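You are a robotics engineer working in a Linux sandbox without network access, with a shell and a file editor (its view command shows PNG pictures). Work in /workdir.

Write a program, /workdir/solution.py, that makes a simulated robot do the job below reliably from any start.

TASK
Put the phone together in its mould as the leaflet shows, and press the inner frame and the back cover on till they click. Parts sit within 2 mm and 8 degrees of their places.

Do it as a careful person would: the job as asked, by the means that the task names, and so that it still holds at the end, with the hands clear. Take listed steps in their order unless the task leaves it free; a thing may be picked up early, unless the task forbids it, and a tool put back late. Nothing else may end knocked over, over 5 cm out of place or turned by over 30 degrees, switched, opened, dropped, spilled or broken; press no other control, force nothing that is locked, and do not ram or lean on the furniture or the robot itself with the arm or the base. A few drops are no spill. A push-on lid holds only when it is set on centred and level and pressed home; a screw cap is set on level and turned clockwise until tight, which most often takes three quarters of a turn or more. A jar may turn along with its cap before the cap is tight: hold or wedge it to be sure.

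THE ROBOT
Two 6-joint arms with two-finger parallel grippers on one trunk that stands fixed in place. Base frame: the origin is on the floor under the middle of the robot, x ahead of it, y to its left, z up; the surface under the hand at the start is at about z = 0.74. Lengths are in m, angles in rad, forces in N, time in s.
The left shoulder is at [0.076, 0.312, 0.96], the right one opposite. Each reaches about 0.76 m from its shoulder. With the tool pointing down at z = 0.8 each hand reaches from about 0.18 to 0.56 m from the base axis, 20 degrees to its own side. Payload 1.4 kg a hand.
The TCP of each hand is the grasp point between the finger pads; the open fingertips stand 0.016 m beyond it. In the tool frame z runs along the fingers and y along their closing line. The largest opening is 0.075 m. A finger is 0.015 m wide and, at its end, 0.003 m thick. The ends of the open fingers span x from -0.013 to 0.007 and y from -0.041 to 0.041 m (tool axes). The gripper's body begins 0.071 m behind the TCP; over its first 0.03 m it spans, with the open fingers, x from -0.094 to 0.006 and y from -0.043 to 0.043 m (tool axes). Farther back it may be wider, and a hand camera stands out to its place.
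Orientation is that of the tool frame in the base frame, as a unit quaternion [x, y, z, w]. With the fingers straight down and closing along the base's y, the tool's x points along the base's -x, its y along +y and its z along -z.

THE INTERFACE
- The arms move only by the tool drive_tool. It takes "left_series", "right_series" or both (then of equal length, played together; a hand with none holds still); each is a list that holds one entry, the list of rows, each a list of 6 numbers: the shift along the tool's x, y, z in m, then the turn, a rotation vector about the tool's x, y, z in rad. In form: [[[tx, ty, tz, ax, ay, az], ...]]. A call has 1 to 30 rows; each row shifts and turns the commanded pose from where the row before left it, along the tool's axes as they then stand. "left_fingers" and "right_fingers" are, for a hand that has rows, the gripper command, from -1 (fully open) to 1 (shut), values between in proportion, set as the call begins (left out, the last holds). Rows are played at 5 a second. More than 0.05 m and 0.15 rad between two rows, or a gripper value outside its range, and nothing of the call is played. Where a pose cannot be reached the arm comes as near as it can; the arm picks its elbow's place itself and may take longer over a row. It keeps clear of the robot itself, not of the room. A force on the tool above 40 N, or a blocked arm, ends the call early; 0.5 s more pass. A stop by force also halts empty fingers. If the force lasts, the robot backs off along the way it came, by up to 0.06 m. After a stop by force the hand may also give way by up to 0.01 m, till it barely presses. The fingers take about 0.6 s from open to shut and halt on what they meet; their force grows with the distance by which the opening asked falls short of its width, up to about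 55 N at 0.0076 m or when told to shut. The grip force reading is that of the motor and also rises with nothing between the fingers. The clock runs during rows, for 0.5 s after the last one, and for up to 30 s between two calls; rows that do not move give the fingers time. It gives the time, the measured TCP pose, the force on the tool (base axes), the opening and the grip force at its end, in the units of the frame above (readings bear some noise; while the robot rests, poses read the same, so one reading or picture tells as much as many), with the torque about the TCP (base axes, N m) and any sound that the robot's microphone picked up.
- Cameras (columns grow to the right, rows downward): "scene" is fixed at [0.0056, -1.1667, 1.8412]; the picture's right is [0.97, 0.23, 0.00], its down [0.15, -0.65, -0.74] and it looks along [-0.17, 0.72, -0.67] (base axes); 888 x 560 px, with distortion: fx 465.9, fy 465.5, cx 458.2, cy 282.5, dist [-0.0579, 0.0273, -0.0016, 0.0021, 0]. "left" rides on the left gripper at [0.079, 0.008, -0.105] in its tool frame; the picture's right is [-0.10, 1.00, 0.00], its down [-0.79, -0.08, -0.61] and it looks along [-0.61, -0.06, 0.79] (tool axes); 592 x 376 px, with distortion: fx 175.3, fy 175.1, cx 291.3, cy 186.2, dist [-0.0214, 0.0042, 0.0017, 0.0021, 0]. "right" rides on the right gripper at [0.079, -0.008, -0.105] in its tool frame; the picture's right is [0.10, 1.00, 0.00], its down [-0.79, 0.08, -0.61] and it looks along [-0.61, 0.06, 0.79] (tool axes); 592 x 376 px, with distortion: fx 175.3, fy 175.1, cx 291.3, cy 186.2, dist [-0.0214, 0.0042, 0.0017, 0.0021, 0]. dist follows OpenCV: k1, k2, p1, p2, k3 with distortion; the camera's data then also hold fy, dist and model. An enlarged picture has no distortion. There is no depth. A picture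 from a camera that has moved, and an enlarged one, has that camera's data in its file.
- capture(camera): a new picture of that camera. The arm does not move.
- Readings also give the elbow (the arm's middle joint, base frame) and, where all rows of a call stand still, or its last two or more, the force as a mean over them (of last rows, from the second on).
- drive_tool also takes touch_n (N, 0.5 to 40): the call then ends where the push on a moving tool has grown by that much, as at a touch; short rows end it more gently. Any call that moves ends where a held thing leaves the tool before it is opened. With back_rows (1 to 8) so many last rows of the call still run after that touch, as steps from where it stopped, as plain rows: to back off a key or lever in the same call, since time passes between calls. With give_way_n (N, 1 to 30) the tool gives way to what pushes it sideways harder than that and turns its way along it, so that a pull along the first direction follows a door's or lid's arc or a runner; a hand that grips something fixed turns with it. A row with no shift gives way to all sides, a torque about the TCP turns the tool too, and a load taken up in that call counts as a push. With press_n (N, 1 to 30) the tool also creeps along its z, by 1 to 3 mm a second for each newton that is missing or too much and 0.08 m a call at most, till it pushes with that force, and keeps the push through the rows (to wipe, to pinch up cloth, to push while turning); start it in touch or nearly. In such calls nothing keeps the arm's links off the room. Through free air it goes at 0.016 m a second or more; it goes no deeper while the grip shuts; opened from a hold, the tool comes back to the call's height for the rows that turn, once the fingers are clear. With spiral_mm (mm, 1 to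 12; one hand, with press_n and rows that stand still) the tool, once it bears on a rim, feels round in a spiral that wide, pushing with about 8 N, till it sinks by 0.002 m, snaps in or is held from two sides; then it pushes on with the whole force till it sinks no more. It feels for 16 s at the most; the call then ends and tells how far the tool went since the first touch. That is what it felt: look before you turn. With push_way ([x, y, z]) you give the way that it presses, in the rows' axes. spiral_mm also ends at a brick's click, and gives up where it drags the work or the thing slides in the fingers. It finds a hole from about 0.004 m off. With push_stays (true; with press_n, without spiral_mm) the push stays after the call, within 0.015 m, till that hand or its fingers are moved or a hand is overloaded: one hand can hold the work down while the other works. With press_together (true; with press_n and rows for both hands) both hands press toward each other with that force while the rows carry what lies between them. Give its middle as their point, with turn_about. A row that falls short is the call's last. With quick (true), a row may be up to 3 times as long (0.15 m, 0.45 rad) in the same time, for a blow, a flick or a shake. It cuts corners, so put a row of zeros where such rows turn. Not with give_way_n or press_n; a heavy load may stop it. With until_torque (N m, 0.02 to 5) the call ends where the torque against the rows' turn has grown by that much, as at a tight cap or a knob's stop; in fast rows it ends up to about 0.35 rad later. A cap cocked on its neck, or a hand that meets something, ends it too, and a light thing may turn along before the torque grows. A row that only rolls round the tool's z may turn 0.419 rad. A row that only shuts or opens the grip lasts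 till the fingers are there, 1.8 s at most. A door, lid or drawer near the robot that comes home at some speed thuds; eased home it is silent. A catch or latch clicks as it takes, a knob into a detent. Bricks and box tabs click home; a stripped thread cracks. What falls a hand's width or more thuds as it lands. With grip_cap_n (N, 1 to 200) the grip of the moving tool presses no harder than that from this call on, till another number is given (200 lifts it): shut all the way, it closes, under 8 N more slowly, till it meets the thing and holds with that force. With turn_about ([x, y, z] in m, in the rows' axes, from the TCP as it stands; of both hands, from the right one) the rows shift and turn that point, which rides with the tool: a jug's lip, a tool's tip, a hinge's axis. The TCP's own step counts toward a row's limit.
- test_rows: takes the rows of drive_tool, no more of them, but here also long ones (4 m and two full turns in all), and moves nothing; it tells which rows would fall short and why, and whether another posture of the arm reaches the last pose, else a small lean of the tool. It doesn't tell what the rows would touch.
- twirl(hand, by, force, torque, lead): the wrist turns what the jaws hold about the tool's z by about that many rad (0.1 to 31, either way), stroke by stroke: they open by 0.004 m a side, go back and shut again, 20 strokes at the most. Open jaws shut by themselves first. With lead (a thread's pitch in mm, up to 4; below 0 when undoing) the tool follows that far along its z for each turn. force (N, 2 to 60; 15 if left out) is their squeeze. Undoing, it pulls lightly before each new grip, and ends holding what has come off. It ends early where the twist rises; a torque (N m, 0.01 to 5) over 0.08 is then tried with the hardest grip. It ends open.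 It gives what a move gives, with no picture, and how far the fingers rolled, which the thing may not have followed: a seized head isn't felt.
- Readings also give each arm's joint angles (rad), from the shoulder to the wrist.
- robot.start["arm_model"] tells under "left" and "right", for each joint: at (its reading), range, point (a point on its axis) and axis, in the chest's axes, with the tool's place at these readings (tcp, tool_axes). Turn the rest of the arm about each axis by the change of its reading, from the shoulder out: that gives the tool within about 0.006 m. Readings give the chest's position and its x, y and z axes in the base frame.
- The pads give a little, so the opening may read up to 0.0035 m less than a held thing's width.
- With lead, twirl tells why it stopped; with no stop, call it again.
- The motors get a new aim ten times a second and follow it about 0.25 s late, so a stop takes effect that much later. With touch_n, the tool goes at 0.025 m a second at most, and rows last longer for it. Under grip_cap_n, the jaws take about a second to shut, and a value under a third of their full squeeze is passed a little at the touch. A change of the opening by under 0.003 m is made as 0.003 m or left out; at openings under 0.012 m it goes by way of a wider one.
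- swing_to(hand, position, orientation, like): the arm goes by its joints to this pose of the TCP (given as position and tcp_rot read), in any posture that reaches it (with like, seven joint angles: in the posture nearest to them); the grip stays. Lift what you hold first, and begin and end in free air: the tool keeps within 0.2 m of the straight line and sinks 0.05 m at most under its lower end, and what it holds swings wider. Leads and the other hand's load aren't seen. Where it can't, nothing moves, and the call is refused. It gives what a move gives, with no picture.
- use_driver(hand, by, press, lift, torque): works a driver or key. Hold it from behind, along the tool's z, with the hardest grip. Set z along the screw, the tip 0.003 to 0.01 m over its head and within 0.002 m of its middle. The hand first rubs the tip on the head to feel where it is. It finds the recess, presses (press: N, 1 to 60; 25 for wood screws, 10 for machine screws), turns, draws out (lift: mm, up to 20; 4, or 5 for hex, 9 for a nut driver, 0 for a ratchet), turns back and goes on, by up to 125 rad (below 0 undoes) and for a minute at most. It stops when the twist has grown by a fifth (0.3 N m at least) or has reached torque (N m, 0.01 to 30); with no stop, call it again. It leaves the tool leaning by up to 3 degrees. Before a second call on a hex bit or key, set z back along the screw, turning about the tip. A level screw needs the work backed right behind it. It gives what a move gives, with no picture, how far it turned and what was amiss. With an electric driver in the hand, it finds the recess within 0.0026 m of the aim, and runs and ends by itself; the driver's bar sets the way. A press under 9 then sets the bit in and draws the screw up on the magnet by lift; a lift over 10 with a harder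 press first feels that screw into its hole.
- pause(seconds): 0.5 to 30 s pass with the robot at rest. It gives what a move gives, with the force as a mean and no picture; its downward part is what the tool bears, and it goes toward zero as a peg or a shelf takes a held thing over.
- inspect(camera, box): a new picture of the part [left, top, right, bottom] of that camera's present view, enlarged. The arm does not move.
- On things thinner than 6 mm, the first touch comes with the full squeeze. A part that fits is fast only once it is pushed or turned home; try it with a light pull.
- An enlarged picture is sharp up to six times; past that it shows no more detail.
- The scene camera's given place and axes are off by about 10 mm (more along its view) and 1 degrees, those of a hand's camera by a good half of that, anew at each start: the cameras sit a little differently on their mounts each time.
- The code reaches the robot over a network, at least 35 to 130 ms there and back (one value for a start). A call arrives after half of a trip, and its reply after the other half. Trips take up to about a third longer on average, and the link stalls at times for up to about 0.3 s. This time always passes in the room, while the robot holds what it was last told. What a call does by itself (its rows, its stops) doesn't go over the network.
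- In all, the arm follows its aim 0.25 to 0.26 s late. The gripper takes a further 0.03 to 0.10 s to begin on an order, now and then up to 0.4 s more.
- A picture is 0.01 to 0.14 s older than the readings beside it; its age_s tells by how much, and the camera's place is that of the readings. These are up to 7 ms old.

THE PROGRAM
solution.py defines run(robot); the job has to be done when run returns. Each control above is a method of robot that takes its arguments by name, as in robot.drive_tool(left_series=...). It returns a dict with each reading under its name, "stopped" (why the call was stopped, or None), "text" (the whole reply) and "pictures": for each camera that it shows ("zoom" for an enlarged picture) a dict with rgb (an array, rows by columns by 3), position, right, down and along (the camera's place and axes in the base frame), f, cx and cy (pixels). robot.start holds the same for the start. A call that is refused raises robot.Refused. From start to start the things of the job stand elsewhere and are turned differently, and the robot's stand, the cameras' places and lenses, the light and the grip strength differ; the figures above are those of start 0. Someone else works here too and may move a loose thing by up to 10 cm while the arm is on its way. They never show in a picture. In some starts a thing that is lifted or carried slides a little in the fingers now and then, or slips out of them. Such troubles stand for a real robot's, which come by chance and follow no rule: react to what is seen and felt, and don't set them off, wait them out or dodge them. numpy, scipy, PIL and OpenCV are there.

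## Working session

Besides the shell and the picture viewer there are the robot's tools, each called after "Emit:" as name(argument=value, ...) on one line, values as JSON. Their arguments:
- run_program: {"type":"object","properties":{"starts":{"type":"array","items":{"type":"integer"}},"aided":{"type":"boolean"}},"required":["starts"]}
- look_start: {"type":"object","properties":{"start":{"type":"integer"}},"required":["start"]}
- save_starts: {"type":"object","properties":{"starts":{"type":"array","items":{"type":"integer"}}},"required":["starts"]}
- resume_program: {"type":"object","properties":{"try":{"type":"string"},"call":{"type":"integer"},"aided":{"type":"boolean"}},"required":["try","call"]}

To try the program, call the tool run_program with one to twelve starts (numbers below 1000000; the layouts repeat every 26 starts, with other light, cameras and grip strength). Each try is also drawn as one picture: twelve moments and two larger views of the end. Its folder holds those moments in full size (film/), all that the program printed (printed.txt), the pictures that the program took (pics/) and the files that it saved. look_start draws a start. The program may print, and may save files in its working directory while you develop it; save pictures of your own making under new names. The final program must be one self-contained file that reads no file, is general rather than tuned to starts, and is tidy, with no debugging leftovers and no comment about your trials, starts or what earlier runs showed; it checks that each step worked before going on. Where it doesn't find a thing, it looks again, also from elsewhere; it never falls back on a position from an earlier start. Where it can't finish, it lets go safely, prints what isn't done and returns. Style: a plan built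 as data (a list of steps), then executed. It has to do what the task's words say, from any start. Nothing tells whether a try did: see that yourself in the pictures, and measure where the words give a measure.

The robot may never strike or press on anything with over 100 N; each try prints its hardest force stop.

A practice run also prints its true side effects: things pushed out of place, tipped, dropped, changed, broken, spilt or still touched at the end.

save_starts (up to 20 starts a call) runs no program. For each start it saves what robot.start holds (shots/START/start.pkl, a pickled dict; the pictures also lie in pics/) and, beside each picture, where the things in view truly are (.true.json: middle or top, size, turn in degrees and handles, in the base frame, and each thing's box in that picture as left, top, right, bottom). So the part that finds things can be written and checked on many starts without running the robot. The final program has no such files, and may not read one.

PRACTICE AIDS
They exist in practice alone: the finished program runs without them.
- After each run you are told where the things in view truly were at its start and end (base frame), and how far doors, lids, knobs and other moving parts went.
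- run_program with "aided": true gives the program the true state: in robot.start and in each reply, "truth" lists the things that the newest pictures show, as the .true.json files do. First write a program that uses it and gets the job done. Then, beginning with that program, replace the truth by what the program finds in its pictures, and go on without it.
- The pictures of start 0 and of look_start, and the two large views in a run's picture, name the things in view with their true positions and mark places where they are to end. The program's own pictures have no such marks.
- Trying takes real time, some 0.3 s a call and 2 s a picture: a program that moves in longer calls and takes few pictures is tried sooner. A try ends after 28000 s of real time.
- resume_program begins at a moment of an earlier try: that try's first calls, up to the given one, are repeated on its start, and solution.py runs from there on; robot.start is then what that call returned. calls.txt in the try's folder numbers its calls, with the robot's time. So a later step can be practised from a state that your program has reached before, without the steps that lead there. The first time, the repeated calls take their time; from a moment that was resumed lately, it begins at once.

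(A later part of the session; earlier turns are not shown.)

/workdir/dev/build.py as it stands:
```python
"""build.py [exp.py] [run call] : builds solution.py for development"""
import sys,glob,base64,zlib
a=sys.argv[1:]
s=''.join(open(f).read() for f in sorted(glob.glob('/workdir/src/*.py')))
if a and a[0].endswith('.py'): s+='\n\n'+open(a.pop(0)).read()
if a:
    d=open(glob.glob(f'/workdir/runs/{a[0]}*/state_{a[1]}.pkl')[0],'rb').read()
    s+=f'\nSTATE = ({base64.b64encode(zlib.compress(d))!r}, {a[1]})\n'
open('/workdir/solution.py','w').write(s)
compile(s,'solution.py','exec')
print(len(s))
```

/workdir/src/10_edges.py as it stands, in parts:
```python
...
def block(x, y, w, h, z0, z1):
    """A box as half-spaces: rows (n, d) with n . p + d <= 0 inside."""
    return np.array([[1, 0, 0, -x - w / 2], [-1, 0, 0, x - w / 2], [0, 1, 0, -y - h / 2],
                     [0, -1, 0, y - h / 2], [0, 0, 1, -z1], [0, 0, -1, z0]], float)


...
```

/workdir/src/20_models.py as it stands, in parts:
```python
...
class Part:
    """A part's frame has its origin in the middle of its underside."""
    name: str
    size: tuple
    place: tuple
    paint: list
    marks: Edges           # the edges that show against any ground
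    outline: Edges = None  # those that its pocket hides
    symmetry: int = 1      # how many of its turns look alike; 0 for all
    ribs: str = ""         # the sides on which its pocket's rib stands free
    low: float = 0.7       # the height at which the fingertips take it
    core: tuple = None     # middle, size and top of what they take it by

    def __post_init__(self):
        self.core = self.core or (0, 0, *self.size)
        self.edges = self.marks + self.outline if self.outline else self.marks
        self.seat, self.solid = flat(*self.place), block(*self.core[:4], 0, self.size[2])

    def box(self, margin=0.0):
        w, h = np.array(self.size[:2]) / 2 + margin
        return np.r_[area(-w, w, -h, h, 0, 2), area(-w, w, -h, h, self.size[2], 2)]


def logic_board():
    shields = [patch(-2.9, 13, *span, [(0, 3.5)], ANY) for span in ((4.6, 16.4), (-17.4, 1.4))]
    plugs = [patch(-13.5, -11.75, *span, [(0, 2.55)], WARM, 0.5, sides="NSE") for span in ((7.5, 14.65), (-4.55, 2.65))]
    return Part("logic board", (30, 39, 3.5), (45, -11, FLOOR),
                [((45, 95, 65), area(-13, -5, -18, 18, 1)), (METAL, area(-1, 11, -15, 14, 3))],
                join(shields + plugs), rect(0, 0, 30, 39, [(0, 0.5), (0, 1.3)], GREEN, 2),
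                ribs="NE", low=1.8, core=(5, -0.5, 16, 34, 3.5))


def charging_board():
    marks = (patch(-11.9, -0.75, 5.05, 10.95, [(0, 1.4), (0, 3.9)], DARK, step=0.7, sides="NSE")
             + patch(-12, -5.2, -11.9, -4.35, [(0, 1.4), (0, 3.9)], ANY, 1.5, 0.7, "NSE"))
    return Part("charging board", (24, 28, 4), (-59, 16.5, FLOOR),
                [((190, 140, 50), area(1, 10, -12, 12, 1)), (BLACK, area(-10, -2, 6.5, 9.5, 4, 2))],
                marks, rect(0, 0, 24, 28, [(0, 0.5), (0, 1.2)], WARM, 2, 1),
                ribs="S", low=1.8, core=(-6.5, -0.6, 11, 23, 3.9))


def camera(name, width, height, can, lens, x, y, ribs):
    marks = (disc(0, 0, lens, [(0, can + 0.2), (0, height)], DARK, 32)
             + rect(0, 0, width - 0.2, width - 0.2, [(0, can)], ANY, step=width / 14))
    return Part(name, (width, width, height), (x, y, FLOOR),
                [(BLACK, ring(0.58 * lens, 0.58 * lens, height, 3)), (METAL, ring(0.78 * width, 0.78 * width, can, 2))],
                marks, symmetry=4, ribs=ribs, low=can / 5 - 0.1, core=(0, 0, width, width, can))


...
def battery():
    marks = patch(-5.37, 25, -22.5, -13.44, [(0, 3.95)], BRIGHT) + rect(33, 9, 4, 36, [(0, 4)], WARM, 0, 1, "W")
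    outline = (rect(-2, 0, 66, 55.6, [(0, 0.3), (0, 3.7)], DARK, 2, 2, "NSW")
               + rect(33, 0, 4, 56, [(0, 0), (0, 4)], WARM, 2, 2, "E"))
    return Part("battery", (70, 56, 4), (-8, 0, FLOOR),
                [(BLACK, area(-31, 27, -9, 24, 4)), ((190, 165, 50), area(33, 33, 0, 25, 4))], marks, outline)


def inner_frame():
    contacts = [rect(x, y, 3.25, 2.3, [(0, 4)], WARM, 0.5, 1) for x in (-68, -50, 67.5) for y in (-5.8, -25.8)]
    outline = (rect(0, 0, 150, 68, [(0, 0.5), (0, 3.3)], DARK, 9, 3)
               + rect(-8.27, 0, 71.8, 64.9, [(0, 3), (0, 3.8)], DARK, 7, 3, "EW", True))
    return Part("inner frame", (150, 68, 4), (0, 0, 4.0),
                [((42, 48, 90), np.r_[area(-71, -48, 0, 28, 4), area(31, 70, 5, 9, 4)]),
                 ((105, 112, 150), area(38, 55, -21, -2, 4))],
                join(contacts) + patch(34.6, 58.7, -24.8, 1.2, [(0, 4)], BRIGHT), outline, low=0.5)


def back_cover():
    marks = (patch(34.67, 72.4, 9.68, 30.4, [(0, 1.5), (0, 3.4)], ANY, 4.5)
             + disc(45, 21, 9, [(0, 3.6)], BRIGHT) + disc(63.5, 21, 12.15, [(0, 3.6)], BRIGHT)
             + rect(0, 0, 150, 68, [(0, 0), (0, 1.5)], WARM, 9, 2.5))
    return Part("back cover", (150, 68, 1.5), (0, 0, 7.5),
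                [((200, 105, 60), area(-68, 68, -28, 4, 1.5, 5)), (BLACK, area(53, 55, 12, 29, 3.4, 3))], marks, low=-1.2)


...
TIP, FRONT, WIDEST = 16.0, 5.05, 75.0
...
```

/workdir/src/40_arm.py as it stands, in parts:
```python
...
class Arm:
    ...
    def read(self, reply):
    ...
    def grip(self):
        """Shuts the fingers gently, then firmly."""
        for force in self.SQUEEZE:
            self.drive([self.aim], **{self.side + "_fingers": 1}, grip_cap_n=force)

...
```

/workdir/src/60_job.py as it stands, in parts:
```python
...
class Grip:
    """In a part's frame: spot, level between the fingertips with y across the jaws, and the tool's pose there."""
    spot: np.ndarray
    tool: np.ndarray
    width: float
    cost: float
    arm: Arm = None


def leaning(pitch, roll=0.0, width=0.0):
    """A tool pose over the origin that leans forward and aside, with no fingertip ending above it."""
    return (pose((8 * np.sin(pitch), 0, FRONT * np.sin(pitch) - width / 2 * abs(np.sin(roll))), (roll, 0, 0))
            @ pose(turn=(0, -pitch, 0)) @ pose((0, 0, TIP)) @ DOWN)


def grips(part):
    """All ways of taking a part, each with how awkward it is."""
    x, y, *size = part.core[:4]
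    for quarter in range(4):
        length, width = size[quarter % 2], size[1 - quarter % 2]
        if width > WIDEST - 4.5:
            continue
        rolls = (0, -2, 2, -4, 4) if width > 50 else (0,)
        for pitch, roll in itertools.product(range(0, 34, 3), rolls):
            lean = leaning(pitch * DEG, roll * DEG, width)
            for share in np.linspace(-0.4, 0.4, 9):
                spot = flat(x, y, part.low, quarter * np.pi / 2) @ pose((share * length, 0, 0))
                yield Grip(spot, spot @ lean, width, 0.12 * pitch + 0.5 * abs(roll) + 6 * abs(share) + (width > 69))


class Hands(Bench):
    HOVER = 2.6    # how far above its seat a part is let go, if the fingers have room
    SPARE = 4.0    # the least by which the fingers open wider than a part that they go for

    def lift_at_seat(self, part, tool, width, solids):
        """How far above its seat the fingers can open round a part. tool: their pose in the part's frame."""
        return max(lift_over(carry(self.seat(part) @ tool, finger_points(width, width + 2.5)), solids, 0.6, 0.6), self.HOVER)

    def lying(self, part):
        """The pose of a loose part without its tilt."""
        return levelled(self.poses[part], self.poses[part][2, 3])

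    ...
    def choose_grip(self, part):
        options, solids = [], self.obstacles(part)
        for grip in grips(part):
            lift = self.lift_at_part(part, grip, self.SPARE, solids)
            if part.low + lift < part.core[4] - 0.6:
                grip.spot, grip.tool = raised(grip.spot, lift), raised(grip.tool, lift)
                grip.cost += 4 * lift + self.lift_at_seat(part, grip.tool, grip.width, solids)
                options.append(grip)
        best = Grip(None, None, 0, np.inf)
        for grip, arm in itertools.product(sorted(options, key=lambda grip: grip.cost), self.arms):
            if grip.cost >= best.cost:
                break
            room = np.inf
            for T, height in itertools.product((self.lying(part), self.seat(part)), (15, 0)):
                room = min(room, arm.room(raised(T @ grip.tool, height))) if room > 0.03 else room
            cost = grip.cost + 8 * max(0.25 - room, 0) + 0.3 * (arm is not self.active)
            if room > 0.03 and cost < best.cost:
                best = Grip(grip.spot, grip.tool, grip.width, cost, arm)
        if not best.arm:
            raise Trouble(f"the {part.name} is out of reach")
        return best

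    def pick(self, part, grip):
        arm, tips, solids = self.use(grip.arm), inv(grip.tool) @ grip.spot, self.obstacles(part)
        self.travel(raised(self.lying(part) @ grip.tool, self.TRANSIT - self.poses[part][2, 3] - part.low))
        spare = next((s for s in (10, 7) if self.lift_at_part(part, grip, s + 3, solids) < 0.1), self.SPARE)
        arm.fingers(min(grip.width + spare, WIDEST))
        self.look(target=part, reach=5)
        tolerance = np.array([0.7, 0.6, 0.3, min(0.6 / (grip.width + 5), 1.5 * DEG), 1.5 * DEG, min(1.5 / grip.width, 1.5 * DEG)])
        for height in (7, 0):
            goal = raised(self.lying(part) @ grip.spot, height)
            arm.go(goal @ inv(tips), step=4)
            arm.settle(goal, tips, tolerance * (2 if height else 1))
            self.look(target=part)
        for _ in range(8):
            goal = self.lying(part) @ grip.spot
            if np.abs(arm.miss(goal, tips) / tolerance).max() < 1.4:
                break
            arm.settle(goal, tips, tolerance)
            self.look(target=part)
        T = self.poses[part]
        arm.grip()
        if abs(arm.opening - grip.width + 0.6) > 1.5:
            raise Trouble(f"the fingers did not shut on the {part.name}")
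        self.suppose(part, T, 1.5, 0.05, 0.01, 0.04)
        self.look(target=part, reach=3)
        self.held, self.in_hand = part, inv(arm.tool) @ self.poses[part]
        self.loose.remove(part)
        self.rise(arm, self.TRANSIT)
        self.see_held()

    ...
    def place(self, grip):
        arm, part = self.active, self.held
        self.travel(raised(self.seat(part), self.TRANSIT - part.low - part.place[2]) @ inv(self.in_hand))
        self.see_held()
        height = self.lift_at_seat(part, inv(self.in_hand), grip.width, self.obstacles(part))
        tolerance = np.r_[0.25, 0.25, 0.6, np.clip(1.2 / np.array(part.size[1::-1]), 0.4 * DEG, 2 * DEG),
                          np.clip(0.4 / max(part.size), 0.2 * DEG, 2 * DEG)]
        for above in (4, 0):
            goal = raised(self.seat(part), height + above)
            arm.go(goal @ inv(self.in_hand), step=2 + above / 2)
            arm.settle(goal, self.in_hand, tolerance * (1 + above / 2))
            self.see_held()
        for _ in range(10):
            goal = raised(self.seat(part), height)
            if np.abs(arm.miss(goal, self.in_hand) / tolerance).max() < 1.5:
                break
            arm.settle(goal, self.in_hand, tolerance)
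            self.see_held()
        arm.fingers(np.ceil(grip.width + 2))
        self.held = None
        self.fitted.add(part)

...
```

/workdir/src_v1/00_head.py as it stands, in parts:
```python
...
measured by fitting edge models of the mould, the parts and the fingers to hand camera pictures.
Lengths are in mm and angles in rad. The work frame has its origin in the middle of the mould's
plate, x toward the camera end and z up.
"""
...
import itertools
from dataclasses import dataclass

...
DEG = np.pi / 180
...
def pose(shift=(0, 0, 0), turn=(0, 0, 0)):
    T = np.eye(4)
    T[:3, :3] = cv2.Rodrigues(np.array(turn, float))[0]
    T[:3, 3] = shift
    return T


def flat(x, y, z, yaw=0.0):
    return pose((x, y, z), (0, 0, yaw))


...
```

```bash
@around(Arm, "grip")
def _(call, self):
    b = BENCH[0]
    part, grip = b.dev_grip
    miss = -self.miss(b.lying(part) @ grip.spot, inv(grip.tool) @ grip.spot)
    call()
    note("  CLOSED at", miss, "opening", self.opening, "of", grip.width, "force", self.reply[self.side + "_gripper_force"])


@around(Arm, "fingers")
def _(call, self, opening):
    b = BENCH[0]
    if b.held and b.active is self:
        note("  RELEASE", b.held, -self.miss(b.seat(b.held), b.in_hand), "c", CALLS[0])
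    call()


@around(Arm, "settle")
def _(call, self, *a, **k):
    t, c = self.reply["time_s"], CALLS[0]
    ok = call()
    if not ok:
        note("  settle failed", self.reply["time_s"] - t, CALLS[0] - c, self.miss(*a[:2]))
    return ok


@around(Arm, "push")
def _(call, self, *a):
    c = CALLS[0]
    ok = call()
    note("  PUSH", ok, self.sounds, "calls", CALLS[0] - c)
    return ok


@around(Hands, "see_held")
def _(call, self, *a, **k):
    before = self.in_hand
    try:
        return call()
    finally:
        if self.held and FITS[0]:
            f, arm = FITS[0][1], self.active
            keep_fit("held")
            note("     held %.2f/%d" % (f.share, f.count), arm.opening, "moved", twist(inv(arm.tool @ before) @ f.T), "to seat", twist(inv(self.seat(self.held)) @ arm.tool @ self.in_hand))


@around(Hands, "pick")
def _(call, self, part, grip):
    call()
    note("  IN HAND", twist(inv(grip.spot) @ inv(self.in_hand) @ inv(grip.tool) @ grip.spot))


@around(Hands, "offset")
def _(call, self, part):
    T = call()
    sd = np.sqrt(np.diag(self.belief.P[self.belief.slots[part], self.belief.slots[part]]))
    note("  OFFSET", part, twist(T), "sd", sd[2:].round(3), "c", CALLS[0])
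    return T


def trouble_init(self, text):
    Exception.__init__(self, text)
    note("TROUBLE", text, "c", CALLS[0])


Trouble.__init__ = trouble_init


class Counting:
    def __init__(self, robot):
        self.robot, self.start, self.Refused = robot, robot.start, robot.Refused

    def __getattr__(self, name):
        def call(**arguments):
            CALLS[0] += 1
            reply = getattr(self.robot, name)(**arguments)
            if reply.get("heard"):
                note("  HEARD", reply["heard"], "c", CALLS[0])
            return reply
        return call


def all_parts():
    return {p.name: p for p in INNER_PARTS + [FRAME, COVER]}


class Saver(pickle.Pickler):
    def persistent_id(self, x):
        if isinstance(x, Counting):
            return "robot"
        if isinstance(x, Part):
            return "part:" + x.name
        if isinstance(x, type) and globals().get(x.__name__) is x and x.__module__ == Part.__module__:
            return "class:" + x.__name__


def save_state(bench, tag=""):
    for arm in bench.arms:
        arm.reply = {k: v for k, v in arm.reply.items() if k != "pictures"}
        arm.lens = dict(arm.lens, rgb=np.zeros(arm.lens["rgb"].shape[:2] + (0,), np.uint8))
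    with open(f"state_{CALLS[0]}.pkl", "wb") as f:
        Saver(f, 2).dump(bench)
    note("STATE", tag, CALLS[0])


@around(Hands, "choose_grip")
def _(call, self, part):
    save_state(self, part.name)
    return call()


def load_state(robot, data, calls):
    import io

    class Loader(pickle.Unpickler):
        def persistent_load(self, x):
            return robot if x == "robot" else all_parts()[x[5:]] if x.startswith("part:") else globals()[x[6:]]
    CALLS[0] = calls
    BENCH[0] = Loader(io.BytesIO(zlib.decompress(base64.b64decode(data)))).load()
    return BENCH[0]


STATE, plain_run, EXPERIMENT = None, run, None


def run(robot):
    robot = Counting(robot)
    try:
        if STATE:
            EXPERIMENT(load_state(robot, *STATE))
        else:
            plain_run(robot)
    except Exception:
        note(traceback.format_exc())
    finally:
        note("END calls", CALLS[0], "cpu", time.process_time())
        pickle.dump(LOOKS, open("looks.pkl", "wb"))
        print("\n".join(l[:90] for l in LOG if l.startswith(("TROUBLE", "Traceback")))[-400:])
E
cat > dev/plan.py <<'E'
"""offline test of the grip planner on the true layouts"""
from common import *
import json
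class R: pass
P=dict(zip([p.name for p in INNER_PARTS+[FRAME,COVER]],[(150,-55,3),(-140,-55,-4),(140,5,6),(200,5,-2),(205,-80,-4),(205,-40,3),(-140,5,0),(-200,-55,6),(0,108,3),(-148,105,0),(148,105,0)]))
L={4:(393,-65,-90),8:(393,-15,-90),24:(443,-65,-90),17:(443,-15,-90),0:(443,85,-90),2:(443,135,-90),9:(493,-15,-90),20:(493,35,-90),6:(493,85,-90),18:(493,135,-90),3:(430,338,-45)}
for s in ([int(a) for a in sys.argv[1:]] or L):
    r=R();r.start=pickle.load(open(f'shots/{s}/start.pkl','rb'));x,y,a=L[s]
    W=flat(x,y,753,a*DEG)@pose((0,20,0))
    Bench.find_mats=lambda self:[W]
    b=Hands(r);b.belief.put('mould',flat(0,-20,0),np.zeros(6));b.mould_known=True
    for p in INNER_PARTS+[FRAME,COVER]:
        u,v,w=P[p.name];b.suppose(p,flat(u,v-20,-3,w*DEG),1,0,0,0);b.loose.add(p)
    print('start',s,L[s])
    for p in INNER_PARTS+[FRAME,COVER]:
        t=time.time()
        try:
            g=b.choose_grip(p);lean=twist(inv(g.spot)@g.tool@DOWN)*D6
            rooms=[g.arm.room(raised(T@g.tool,h)) for T in (b.lying(p),b.seat(p)) for h in (0,15)]
            print('  %-15s %s q%4.0f xy %5.1f %5.1f z %.1f roll %2.0f pitch %3.0f hover %.1f cost %.1f room %.2f %.2f cpu %.1f'%(p.name,g.arm.side[0],yaw_of(g.spot)/DEG,*g.spot[:3,3],lean[3],-lean[4],b.lift_at_seat(p,g.tool,g.width,b.obstacles(p)),g.cost,min(rooms[:2]),min(rooms[2:]),time.time()-t))
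            b.active=g.arm
        except Trouble as e: print('  ',e,time.time()-t)
        b.loose.remove(p);b.fitted.add(p)
E
cd dev && timeout 550 python3 plan.py 8 9 18 3 24
```

```text
start 8 (393, -15, -90)
  logic board     r q  90 xy   5.0  -0.5 z 1.8 roll  0 pitch   0 hover 2.6 cost 2.9 room 0.91 0.68 cpu 0.4
  charging board  l q   0 xy  -6.5  -0.6 z 1.8 roll  0 pitch   0 hover 2.6 cost 2.9 room 0.91 0.61 cpu 0.4
  large camera    r q 180 xy   0.0   0.0 z 0.7 roll  0 pitch   0 hover 2.6 cost 2.9 room 0.83 0.66 cpu 0.4
  small camera    r q  90 xy   0.0   0.0 z 0.6 roll  0 pitch   0 hover 2.6 cost 2.6 room 0.82 0.58 cpu 0.5
  earpiece        r q 180 xy   0.0   0.0 z 0.7 roll  0 pitch   0 hover 2.6 cost 2.6 room 0.77 0.76 cpu 0.4
  selfie camera   r q  90 xy   0.0   0.0 z 0.5 roll  0 pitch   0 hover 2.6 cost 2.6 room 0.92 0.69 cpu 0.4
  motor           l q  90 xy   0.0   0.0 z 0.7 roll  0 pitch   0 hover 2.6 cost 2.9 room 0.74 0.63 cpu 0.4
  loudspeaker     l q   0 xy   9.6   0.0 z 0.7 roll  0 pitch   9 hover 2.6 cost 6.1 room 0.88 0.84 cpu 0.5
  battery         r q 180 xy   0.0   0.0 z 0.7 roll  0 pitch  12 hover 2.6 cost 4.3 room 0.35 0.80 cpu 2.5
  inner frame     l q   0 xy   0.0   0.0 z 0.5 roll  0 pitch   0 hover 2.6 cost 2.9 room 0.51 0.47 cpu 1.1
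  back cover      r q 180 xy   0.0   0.0 z -1.2 roll  0 pitch   0 hover 2.6 cost 2.9 room 0.56 0.56 cpu 0.8
start 9 (493, -15, -90)
  logic board     r q  90 xy   5.0  -0.5 z 1.8 roll  0 pitch   0 hover 2.6 cost 2.9 room 0.67 0.27 cpu 0.4
  charging board  l q   0 xy  -6.5  -0.6 z 1.8 roll  0 pitch   6 hover 2.6 cost 3.6 room 0.76 0.30 cpu 0.4
  large camera    r q 180 xy   0.0   0.0 z 0.7 roll  0 pitch   0 hover 2.6 cost 3.1 room 0.56 0.23 cpu 0.3
  small camera    r q 180 xy   0.0   0.0 z 0.6 roll  0 pitch   6 hover 2.6 cost 3.3 room 0.66 0.31 cpu 0.4
  earpiece        r q 180 xy   0.0   0.0 z 0.7 roll  0 pitch   0 hover 2.6 cost 2.6 room 0.85 0.49 cpu 0.3
  selfie camera   r q  90 xy   0.0   0.0 z 0.5 roll  0 pitch   0 hover 2.6 cost 2.6 room 0.67 0.28 cpu 0.3
  motor           l q  90 xy   0.0   0.0 z 0.7 roll  0 pitch   3 hover 2.6 cost 3.3 room 0.48 0.24 cpu 0.4
  loudspeaker     l q   0 xy   9.6   0.0 z 0.7 roll  0 pitch   9 hover 2.6 cost 6.1 room 0.84 0.54 cpu 0.3
  battery         r q  90 xy   0.0   0.0 z 0.7 roll  0 pitch  33 hover 2.6 cost 7.9 room 0.36 1.14 cpu 4.4
  inner frame     l q   0 xy   0.0   0.0 z 0.5 roll  2 pitch  33 hover 3.0 cost 9.2 room 0.12 0.91 cpu 4.0
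  back cover      r q   0 xy  45.0   0.0 z -1.2 roll  2 pitch   0 hover 4.7 cost 9.3 room 0.10 0.06 cpu 3.0
start 18 (493, 135, -90)
  logic board     l q   0 xy   5.0  -0.5 z 1.8 roll  0 pitch   0 hover 2.6 cost 3.0 room 0.24 0.45 cpu 0.3
  charging board  l q   0 xy  -6.5  -0.6 z 1.8 roll  0 pitch   0 hover 2.6 cost 2.6 room 0.58 0.55 cpu 0.3
  large camera    l q   0 xy   0.0   0.0 z 0.7 roll  0 pitch  15 hover 2.6 cost 4.4 room 0.38 0.54 cpu 0.5
  small camera    l q  90 xy   0.0   0.0 z 0.6 roll -0 pitch  24 hover 2.6 cost 5.5 room 0.34 1.03 cpu 1.2
  earpiece        l q   0 xy  -1.7   0.0 z 0.7 roll  0 pitch   9 hover 2.7 cost 5.0 room 0.45 0.61 cpu 0.4
  selfie camera   l q   0 xy   0.0   0.0 z 0.5 roll  0 pitch  15 hover 2.6 cost 4.4 room 0.29 0.64 cpu 0.7
  motor           l q  90 xy   0.0   0.0 z 0.7 roll  0 pitch   0 hover 2.6 cost 2.6 room 0.52 0.50 cpu 0.3
  loudspeaker     l q   0 xy   9.6   0.0 z 0.7 roll  0 pitch   9 hover 2.6 cost 6.1 room 0.57 0.73 cpu 0.3
  battery         l q  90 xy   0.0   0.0 z 0.7 roll  0 pitch  21 hover 2.6 cost 6.1 room 0.37 1.08 cpu 2.6
  inner frame     l q 180 xy   0.0   0.0 z 0.5 roll -2 pitch   0 hover 3.0 cost 4.8 room 0.15 0.21 cpu 1.2
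   the back cover is out of reach 6.855231285095215
start 3 (430, 338, -45)
  logic board     l q   0 xy   5.0  -0.5 z 1.8 roll  0 pitch   0 hover 2.6 cost 2.9 room 0.47 0.69 cpu 0.3
  charging board  l q   0 xy  -6.5  -0.6 z 1.8 roll  0 pitch   0 hover 2.6 cost 2.6 room 0.68 0.84 cpu 0.3
  large camera    l q   0 xy   0.0   0.0 z 0.7 roll  0 pitch   0 hover 2.6 cost 2.6 room 0.36 0.59 cpu 0.3
  small camera    l q  90 xy   0.0   0.0 z 0.6 roll -0 pitch   9 hover 2.6 cost 4.0 room 0.21 0.83 cpu 0.5
  earpiece        l q   0 xy  -2.6   0.0 z 0.7 roll  0 pitch   0 hover 2.9 cost 4.7 room 0.28 0.68 cpu 0.4
  selfie camera   l q  90 xy   0.0   0.0 z 0.5 roll  0 pitch   0 hover 2.6 cost 2.7 room 0.25 0.65 cpu 0.3
  motor           l q  90 xy   0.0   0.0 z 0.7 roll  0 pitch   0 hover 2.6 cost 2.6 room 0.91 0.85 cpu 0.3
  loudspeaker     l q   0 xy   9.6   0.0 z 0.7 roll  0 pitch   9 hover 2.6 cost 6.1 room 0.58 0.97 cpu 0.3
  battery         l q   0 xy   0.0   0.0 z 0.7 roll  0 pitch   0 hover 2.6 cost 2.6 room 0.51 0.79 cpu 1.6
  inner frame     l q   0 xy   0.0   0.0 z 0.5 roll  0 pitch   0 hover 2.6 cost 2.6 room 0.76 0.77 cpu 0.8
  back cover      l q   0 xy   0.0   0.0 z -1.2 roll  0 pitch  18 hover 2.6 cost 4.8 room 0.29 1.06 cpu 1.1
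start 24 (443, -65, -90)
  logic board     r q  90 xy   5.0  -0.5 z 1.8 roll  0 pitch   0 hover 2.6 cost 2.9 room 0.84 0.61 cpu 0.3
  charging board  l q   0 xy  -6.5  -0.6 z 1.8 roll  0 pitch   0 hover 2.6 cost 3.2 room 0.74 0.22 cpu 0.3
  large camera    r q 180 xy   0.0   0.0 z 0.7 roll  0 pitch   0 hover 2.6 cost 2.9 room 0.73 0.61 cpu 0.3
  small camera    r q  90 xy   0.0   0.0 z 0.6 roll  0 pitch   0 hover 2.6 cost 2.6 room 0.70 0.49 cpu 0.3
  earpiece        r q 180 xy   0.0   0.0 z 0.7 roll  0 pitch   0 hover 2.6 cost 2.6 room 0.80 0.73 cpu 0.3
  selfie camera   r q  90 xy   0.0   0.0 z 0.5 roll  0 pitch   0 hover 2.6 cost 2.6 room 0.82 0.62 cpu 0.3
  motor           l q  90 xy   0.0   0.0 z 0.7 roll  0 pitch   0 hover 2.6 cost 2.9 room 0.50 0.28 cpu 0.3
  loudspeaker     l q   0 xy   9.6   0.0 z 0.7 roll  0 pitch   9 hover 2.6 cost 6.1 room 0.93 0.60 cpu 0.3
  battery         r q 180 xy   0.0   0.0 z 0.7 roll  0 pitch  21 hover 2.6 cost 5.6 room 0.22 0.88 cpu 2.3
  inner frame     l q   0 xy   0.0   0.0 z 0.5 roll  0 pitch  15 hover 2.6 cost 4.7 room 0.26 0.45 cpu 1.2
  back cover      r q 180 xy   0.0   0.0 z -1.2 roll  0 pitch   0 hover 2.6 cost 2.9 room 0.42 0.54 cpu 0.8
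```

```bash
cd /workdir; python3 - <<'E'
p='src/20_models.py';s=open(p).read()
s=s.replace('''    low: float = 0.7       # the height at which the fingertips take it
    core: tuple = None     # middle, size and top of what they take it by

    def __post_init__(self):
        self.core = self.core or (0, 0, *self.size)
''','''    holds: list = None     # what it can be taken by, the best first: x, y, length, width, the fingertips' height, top

    def __post_init__(self):
        self.holds = self.holds or [(0, 0, *self.size[:2], 0.7, self.size[2])]
''')
s=s.replace("block(*self.core[:4], 0, self.size[2])","block(*self.holds[0][:4], 0, self.size[2])")
s=s.replace("low=1.8, core=(5, -0.5, 16, 34, 3.5))","holds=[(5, -0.5, 16, 34, 1.8, 3.5)])")
s=s.replace("low=1.8, core=(-6.5, -0.6, 11, 23, 3.9))","holds=[(-6.5, -0.6, 11, 23, 1.8, 3.9)])")
s=s.replace("low=can / 5 - 0.1, core=(0, 0, width, width, can))","holds=[(0, 0, width, width, can / 5 - 0.1, can)])")
s=s.replace("outline, low=0.5)","outline,\n                holds=[(0, 0, 150, 68, 0.5, 4), (51.3, 0, 47.4, 20, 0.5, 4)])")
s=s.replace("], marks, low=-1.2)","], marks,\n                holds=[(0, 0, 150, 68, -1.2, 1.5), (53.5, 20, 37.7, 20.7, 1.8, 3.4)])")
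open(p,'w').write(s)
p='src/60_job.py';s=open(p).read()
a=s.index('def grips(part):');b=s.index('class Hands')
s=s[:a]+'''def grips(part):
    """All ways of taking a part, each with how awkward it is."""
    for (rank, (x, y, *size, low, top)), quarter in itertools.product(enumerate(part.holds), range(4)):
        length, width = size[quarter % 2], size[1 - quarter % 2]
        if width > WIDEST - 4.5 or rank and quarter % 2 == 0:
            continue
        for pitch, roll in itertools.product(range(0, 37, 3), (0, -2, 2, -4, 4) if width > 50 else (0,)):
            lean = leaning(pitch * DEG, roll * DEG, width)
            for share in np.linspace(-0.4, 0.4, 9):
                spot = flat(x, y, low, quarter * np.pi / 2) @ pose((share * length, 0, 0))
                cost = 0.12 * pitch + 0.5 * abs(roll) + 6 * abs(share) + (width > 69) + 4 * rank
                yield Grip(spot, spot @ lean, width, top - low, cost)


'''+s[b:]
s=s.replace('''    width: float
    cost: float
''','''    width: float
    depth: float
    cost: float
''')
s=s.replace("if part.low + lift < part.core[4] - 0.6:","if grip.depth - lift > 0.6:")
s=s.replace("Grip(None, None, 0, np.inf)","Grip(None, None, 0, 0, np.inf)")
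s=s.replace("best = Grip(grip.spot, grip.tool, grip.width, cost, arm)","best = replace(grip, cost=cost, arm=arm)")
s=s.replace("self.TRANSIT - self.poses[part][2, 3] - part.low))","self.TRANSIT - (self.lying(part) @ grip.spot)[2, 3]))")
s=s.replace("self.TRANSIT - part.low - part.place[2])","self.TRANSIT - (part.seat @ grip.spot)[2, 3])")
open(p,'w').write(s)
p='src/00_head.py';s=open(p).read()
s=s.replace("import dataclass","import dataclass, replace")
s=s.replace("""The work frame has its origin in the middle of the mould's
plate, x toward the camera end and z up.""","""The work frame has x along the mat and z up; its origin is
over the mat's middle, level with the top of the mould's plate.""")
open(p,'w').write(s)
E
cd dev && timeout 550 python3 plan.py 9 20 6 18 2 17 0| grep "start\|batt\|frame\|cover"
```

```text
start 9 (493, -15, -90)
  battery         r q  90 xy   0.0   0.0 z 0.7 roll  0 pitch  33 hover 2.6 cost 7.9 room 0.36 1.14 cpu 5.1
  inner frame     l q   0 xy   0.0   0.0 z 0.5 roll  2 pitch  36 hover 3.0 cost 9.0 room 0.20 0.96 cpu 4.8
  back cover      r q   0 xy  45.0   0.0 z -1.2 roll  2 pitch   0 hover 4.7 cost 9.3 room 0.10 0.06 cpu 3.8
start 20 (493, 35, -90)
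  battery         l q  90 xy   0.0   0.0 z 0.7 roll  0 pitch  30 hover 2.6 cost 7.3 room 0.24 1.16 cpu 3.8
  inner frame     l q 180 xy -30.0   0.0 z 0.5 roll -2 pitch   0 hover 3.0 cost 6.6 room 0.10 0.07 cpu 2.4
  back cover      r q  90 xy  53.5  20.0 z 1.8 roll  0 pitch  21 hover 2.6 cost 9.7 room 0.22 0.71 cpu 4.1
start 6 (493, 85, -90)
  battery         l q  90 xy   0.0   0.0 z 0.7 roll -0 pitch  24 hover 2.6 cost 6.6 room 0.24 1.09 cpu 3.1
  inner frame     l q 180 xy   0.0   0.0 z 0.5 roll -2 pitch   0 hover 3.0 cost 5.1 room 0.16 0.11 cpu 1.5
  back cover      r q  90 xy  53.5  20.0 z 1.8 roll -0 pitch  27 hover 2.6 cost 10.1 room 0.43 0.61 cpu 4.7
start 18 (493, 135, -90)
  battery         l q  90 xy   0.0   0.0 z 0.7 roll  0 pitch  21 hover 2.6 cost 6.1 room 0.37 1.08 cpu 2.6
  inner frame     l q 180 xy   0.0   0.0 z 0.5 roll -2 pitch   0 hover 3.0 cost 4.8 room 0.15 0.21 cpu 1.4
  back cover      r q  90 xy  53.5  20.0 z 1.8 roll  0 pitch  30 hover 2.6 cost 10.8 room 0.29 0.21 cpu 5.3
start 2 (443, 135, -90)
  battery         l q 180 xy   0.0   0.0 z 0.7 roll  0 pitch   0 hover 2.6 cost 3.1 room 0.19 0.20 cpu 1.7
  inner frame     l q   0 xy   0.0   0.0 z 0.5 roll  0 pitch   0 hover 2.6 cost 2.6 room 0.48 0.67 cpu 1.0
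  back cover      r q 180 xy   0.0   0.0 z -1.2 roll  0 pitch  30 hover 2.6 cost 6.5 room 0.30 0.45 cpu 1.8
start 17 (443, -15, -90)
  battery         r q  90 xy   0.0   0.0 z 0.7 roll  0 pitch  21 hover 2.6 cost 6.4 room 0.27 0.93 cpu 3.0
  inner frame     l q   0 xy   0.0   0.0 z 0.5 roll  0 pitch   3 hover 2.6 cost 3.4 room 0.23 0.35 cpu 1.1
  back cover      r q 180 xy   0.0   0.0 z -1.2 roll  0 pitch   0 hover 2.6 cost 2.9 room 0.31 0.39 cpu 1.0
start 0 (443, 85, -90)
  battery         l q 180 xy   0.0   0.0 z 0.7 roll  0 pitch   0 hover 2.6 cost 3.9 room 0.10 0.09 cpu 1.8
  inner frame     l q   0 xy   0.0   0.0 z 0.5 roll  0 pitch   0 hover 2.6 cost 2.6 room 0.44 0.59 cpu 1.0
  back cover      r q 180 xy   0.0   0.0 z -1.2 roll  0 pitch  18 hover 2.6 cost 5.4 room 0.21 0.38 cpu 1.4
```

```bash
cd /workdir; python3 dev/build.py
```

```text
77832
```

Emit:
run_program(starts=[5,3,9,18])

```text
start 5: the program ran to its end; ended at 1161 s after 1070 calls; force stops 1, the hardest at 40 N; side effects: none; picture: runs/020_start5/film.png
truly, at the start (base frame, m): green logic board middle [0.338, -0.165, 0.752], turned -87.0 degrees; yellow charging board middle [0.338, 0.125, 0.752], turned -94.0 degrees; large rear camera middle [0.398, -0.155, 0.753], turned -84.0 degrees; small rear camera middle [0.398, -0.215, 0.753], turned -92.0 degrees; tiny selfie camera middle [0.353, -0.22, 0.752], turned -87.0 degrees; earpiece middle [0.313, -0.22, 0.752], turned -94.0 degrees; loudspeaker middle [0.338, 0.185, 0.752], turned -84.0 degrees; vibration motor middle [0.398, 0.125, 0.752], turned -92.0 degrees; slim battery middle [0.501, -0.015, 0.752], turned -87.0 degrees; dark blue inner frame middle [0.498, 0.133, 0.752], turned -90.0 degrees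; orange back cover middle [0.498, -0.163, 0.752], turned -90.0 degrees; stripped phone chassis middle [0.393, -0.015, 0.755], turned -90.0 degrees; aluminium phone mould middle [0.393, -0.015, 0.753], turned -90.0 degrees; blue parts mat middle [0.413, -0.015, 0.745], turned -90.0 degrees; phone leaflet middle [0.673, 0.044, 0.873], turned -91.0 degrees
truly, at the end (base frame, m): green logic board middle [0.382, -0.06, 0.757], turned -91.0 degrees; yellow charging board middle [0.41, 0.044, 0.758], turned -90.0 degrees; large rear camera middle [0.414, -0.079, 0.758], turned -90.0 degrees; small rear camera middle [0.414, -0.06, 0.758], turned -90.0 degrees; tiny selfie camera middle [0.353, -0.22, 0.752], turned -87.0 degrees; loudspeaker middle [0.337, 0.184, 0.752], turned -84.0 degrees; vibration motor middle [0.389, 0.044, 0.757], turned -93.0 degrees; slim battery middle [0.497, -0.015, 0.752], turned -87.0 degrees; dark blue inner frame middle [0.495, 0.134, 0.752], turned -90.0 degrees; orange back cover middle [0.393, -0.015, 0.763], turned -90.0 degrees; red phone middle [0.601, -0.66, 0.807], turned -90.0 degrees
TROUBLE the mat was not made out c 517
TROUBLE the loudspeaker is not where it was c 766
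TROUBLE the battery is not where it was c 872
TROUBLE the left arm was stopped: stopped in row 2 (left hand): the force on the tool pass

start 3: the program ran to its end; ended at 1006 s after 946 calls; force stops 0; side effects: none; picture: runs/020_start3/film.png
truly, at the start (base frame, m): green logic board middle [0.497, 0.193, 0.752], turned -42.0 degrees; yellow charging board middle [0.292, 0.398, 0.752], turned -49.0 degrees; large rear camera middle [0.532, 0.243, 0.753], turned -39.0 degrees; small rear camera middle [0.575, 0.2, 0.753], turned -47.0 degrees; loudspeaker middle [0.25, 0.441, 0.752], turned -39.0 degrees; vibration motor middle [0.334, 0.441, 0.752], turned -47.0 degrees; slim battery middle [0.506, 0.414, 0.752], turned -42.0 degrees; dark blue inner frame middle [0.4, 0.517, 0.752], turned -45.0 degrees; orange back cover middle [0.609, 0.308, 0.752], turned -45.0 degrees; stripped phone chassis middle [0.43, 0.338, 0.755], turned -45.0 degrees; aluminium phone mould middle [0.43, 0.338, 0.753], turned -45.0 degrees; blue parts mat middle [0.444, 0.352, 0.745], turned -45.0 degrees
truly, at the end (base frame, m): green logic board middle [0.454, 0.298, 0.757], turned -45.0 degrees; yellow charging board middle [0.399, 0.39, 0.758], turned -45.0 degrees; large rear camera middle [0.49, 0.307, 0.758], turned -45.0 degrees; loudspeaker middle [0.373, 0.364, 0.758], turned -45.0 degrees; vibration motor middle [0.384, 0.376, 0.757], turned -46.0 degrees; slim battery middle [0.424, 0.343, 0.758], turned -45.0 degrees; dark blue inner frame middle [0.429, 0.337, 0.759], turned -45.0 degrees; orange back cover middle [0.429, 0.338, 0.764], turned -45.0 degrees; stripped phone chassis middle [0.429, 0.337, 0.755], turned -45.0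 degrees; aluminium phone mould middle [0.43, 0.338, 0.753], turned -45.0 degrees; blue parts mat middle [0.444, 0.352, 0.745], turned -45.0 degrees
TROUBLE the mat was not made out c 352
TROUBLE the selfie camera is not where it was c 577

start 9: the program ran to its end; ended at 909 s after 797 calls; force stops 0; side effects: none; picture: runs/020_start9/film.png
truly, at the start (base frame, m): green logic board middle [0.438, -0.165, 0.752], turned -87.0 degrees; yellow charging board middle [0.438, 0.125, 0.752], turned -94.0 degrees; large rear camera middle [0.498, -0.155, 0.753], turned -84.0 degrees; small rear camera middle [0.498, -0.215, 0.753], turned -92.0 degrees; earpiece middle [0.413, -0.22, 0.752], turned -94.0 degrees; loudspeaker middle [0.438, 0.185, 0.752], turned -84.0 degrees; slim battery middle [0.601, -0.015, 0.752], turned -87.0 degrees; dark blue inner frame middle [0.598, 0.133, 0.752], turned -90.0 degrees; orange back cover middle [0.598, -0.163, 0.752], turned -90.0 degrees; stripped phone chassis middle [0.493, -0.015, 0.755], turned -90.0 degrees; aluminium phone mould middle [0.493, -0.015, 0.753], turned -90.0 degrees; blue parts mat middle [0.513, -0.015, 0.745], turned -90.0 degrees
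truly, at the end (base frame, m): green logic board middle [0.482, -0.061, 0.757], turned -90.0 degrees; yellow charging board middle [0.504, 0.044, 0.759], turned -92.0 degrees; large rear camera middle [0.514, -0.079, 0.758], turned -90.0 degrees; small rear camera middle [0.514, -0.061, 0.758], turned -90.0 degrees; earpiece middle [0.472, -0.083, 0.757], turned -90.0 degrees; loudspeaker middle [0.438, 0.185, 0.752], turned -84.0 degrees; slim battery middle [0.601, -0.015, 0.752], turned -87.0 degrees; dark blue inner frame middle [0.598, 0.133, 0.752], turned -90.0 degrees; orange back cover middle [0.59, -0.163, 0.752], turned -90.0 degrees
TROUBLE the left arm cannot reach [-65.  -5.  27.] c 246
TROUBLE the mat was not made out c 745
TROUBLE the mat was not made out c 750
TROUBLE the mat was not made out c 757
TROUBLE the mat was not made out c 767
TROUBLE the back cover is not where it was c 794

start 18: the program ran to its end; ended at 513 s after 434 calls; force stops 2, the hardest at 40 N; side effects: ph cover is still touched; ph mould is still touched; picture: runs/020_start18/film.png
truly, at the start (base frame, m): green logic board middle [0.438, -0.015, 0.752], turned -87.0 degrees; yellow charging board middle [0.438, 0.275, 0.752], turned -94.0 degrees; large rear camera middle [0.498, -0.005, 0.753], turned -84.0 degrees; small rear camera middle [0.498, -0.065, 0.753], turned -92.0 degrees; earpiece middle [0.413, -0.07, 0.752], turned -94.0 degrees; loudspeaker middle [0.438, 0.335, 0.752], turned -84.0 degrees; slim battery middle [0.601, 0.135, 0.752], turned -87.0 degrees; dark blue inner frame middle [0.598, 0.283, 0.752], turned -90.0 degrees; orange back cover middle [0.598, -0.013, 0.752], turned -90.0 degrees; stripped phone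 chassis middle [0.493, 0.135, 0.755], turned -90.0 degrees; aluminium phone mould middle [0.493, 0.135, 0.753], turned -90.0 degrees; blue parts mat middle [0.513, 0.135, 0.745], turned -90.0 degrees
truly, at the end (base frame, m): green logic board middle [0.437, -0.015, 0.752], turned -87.0 degrees; yellow charging board middle [0.437, 0.275, 0.752], turned -94.0 degrees; large rear camera middle [0.487, -0.006, 0.749], turned -87.0 degrees; small rear camera middle [0.498, -0.064, 0.753], turned -93.0 degrees; earpiece middle [0.412, -0.07, 0.752], turned -91.0 degrees; loudspeaker middle [0.47, 0.194, 0.758], turned -90.0 degrees; slim battery middle [0.595, 0.133, 0.752], turned -93.0 degrees; dark blue inner frame middle [0.596, 0.284, 0.752], turned -91.0 degrees; orange back cover middle [0.596, -0.016, 0.754], turned -91.0 degrees; blue parts mat middle [0.513, 0.135, 0.745], turned -90.0 degrees; stripped phone chassis middle [0.492, 0.134, 0.755], turned -90.0 degrees; aluminium phone mould middle [0.492, 0.134, 0.753], turned -91.0 degrees; phone leaflet middle [0.795, 0.129, 0.873], turned -89.0 degrees
LE the selfie camera is not where it was c 255
TROUBLE the motor is not where it was c 284
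TROUBLE the mat was not made out c 367
TROUBLE the inner frame is not where it was c 428
TROUBLE the mat was not made out c 432
TROUBLE the left arm was stopped: stopped in row 3 (left hand): the force on the tool pass
Traceback (most recent call last):
  File "solution.py", line 1439, in run
    bench.pick(
```

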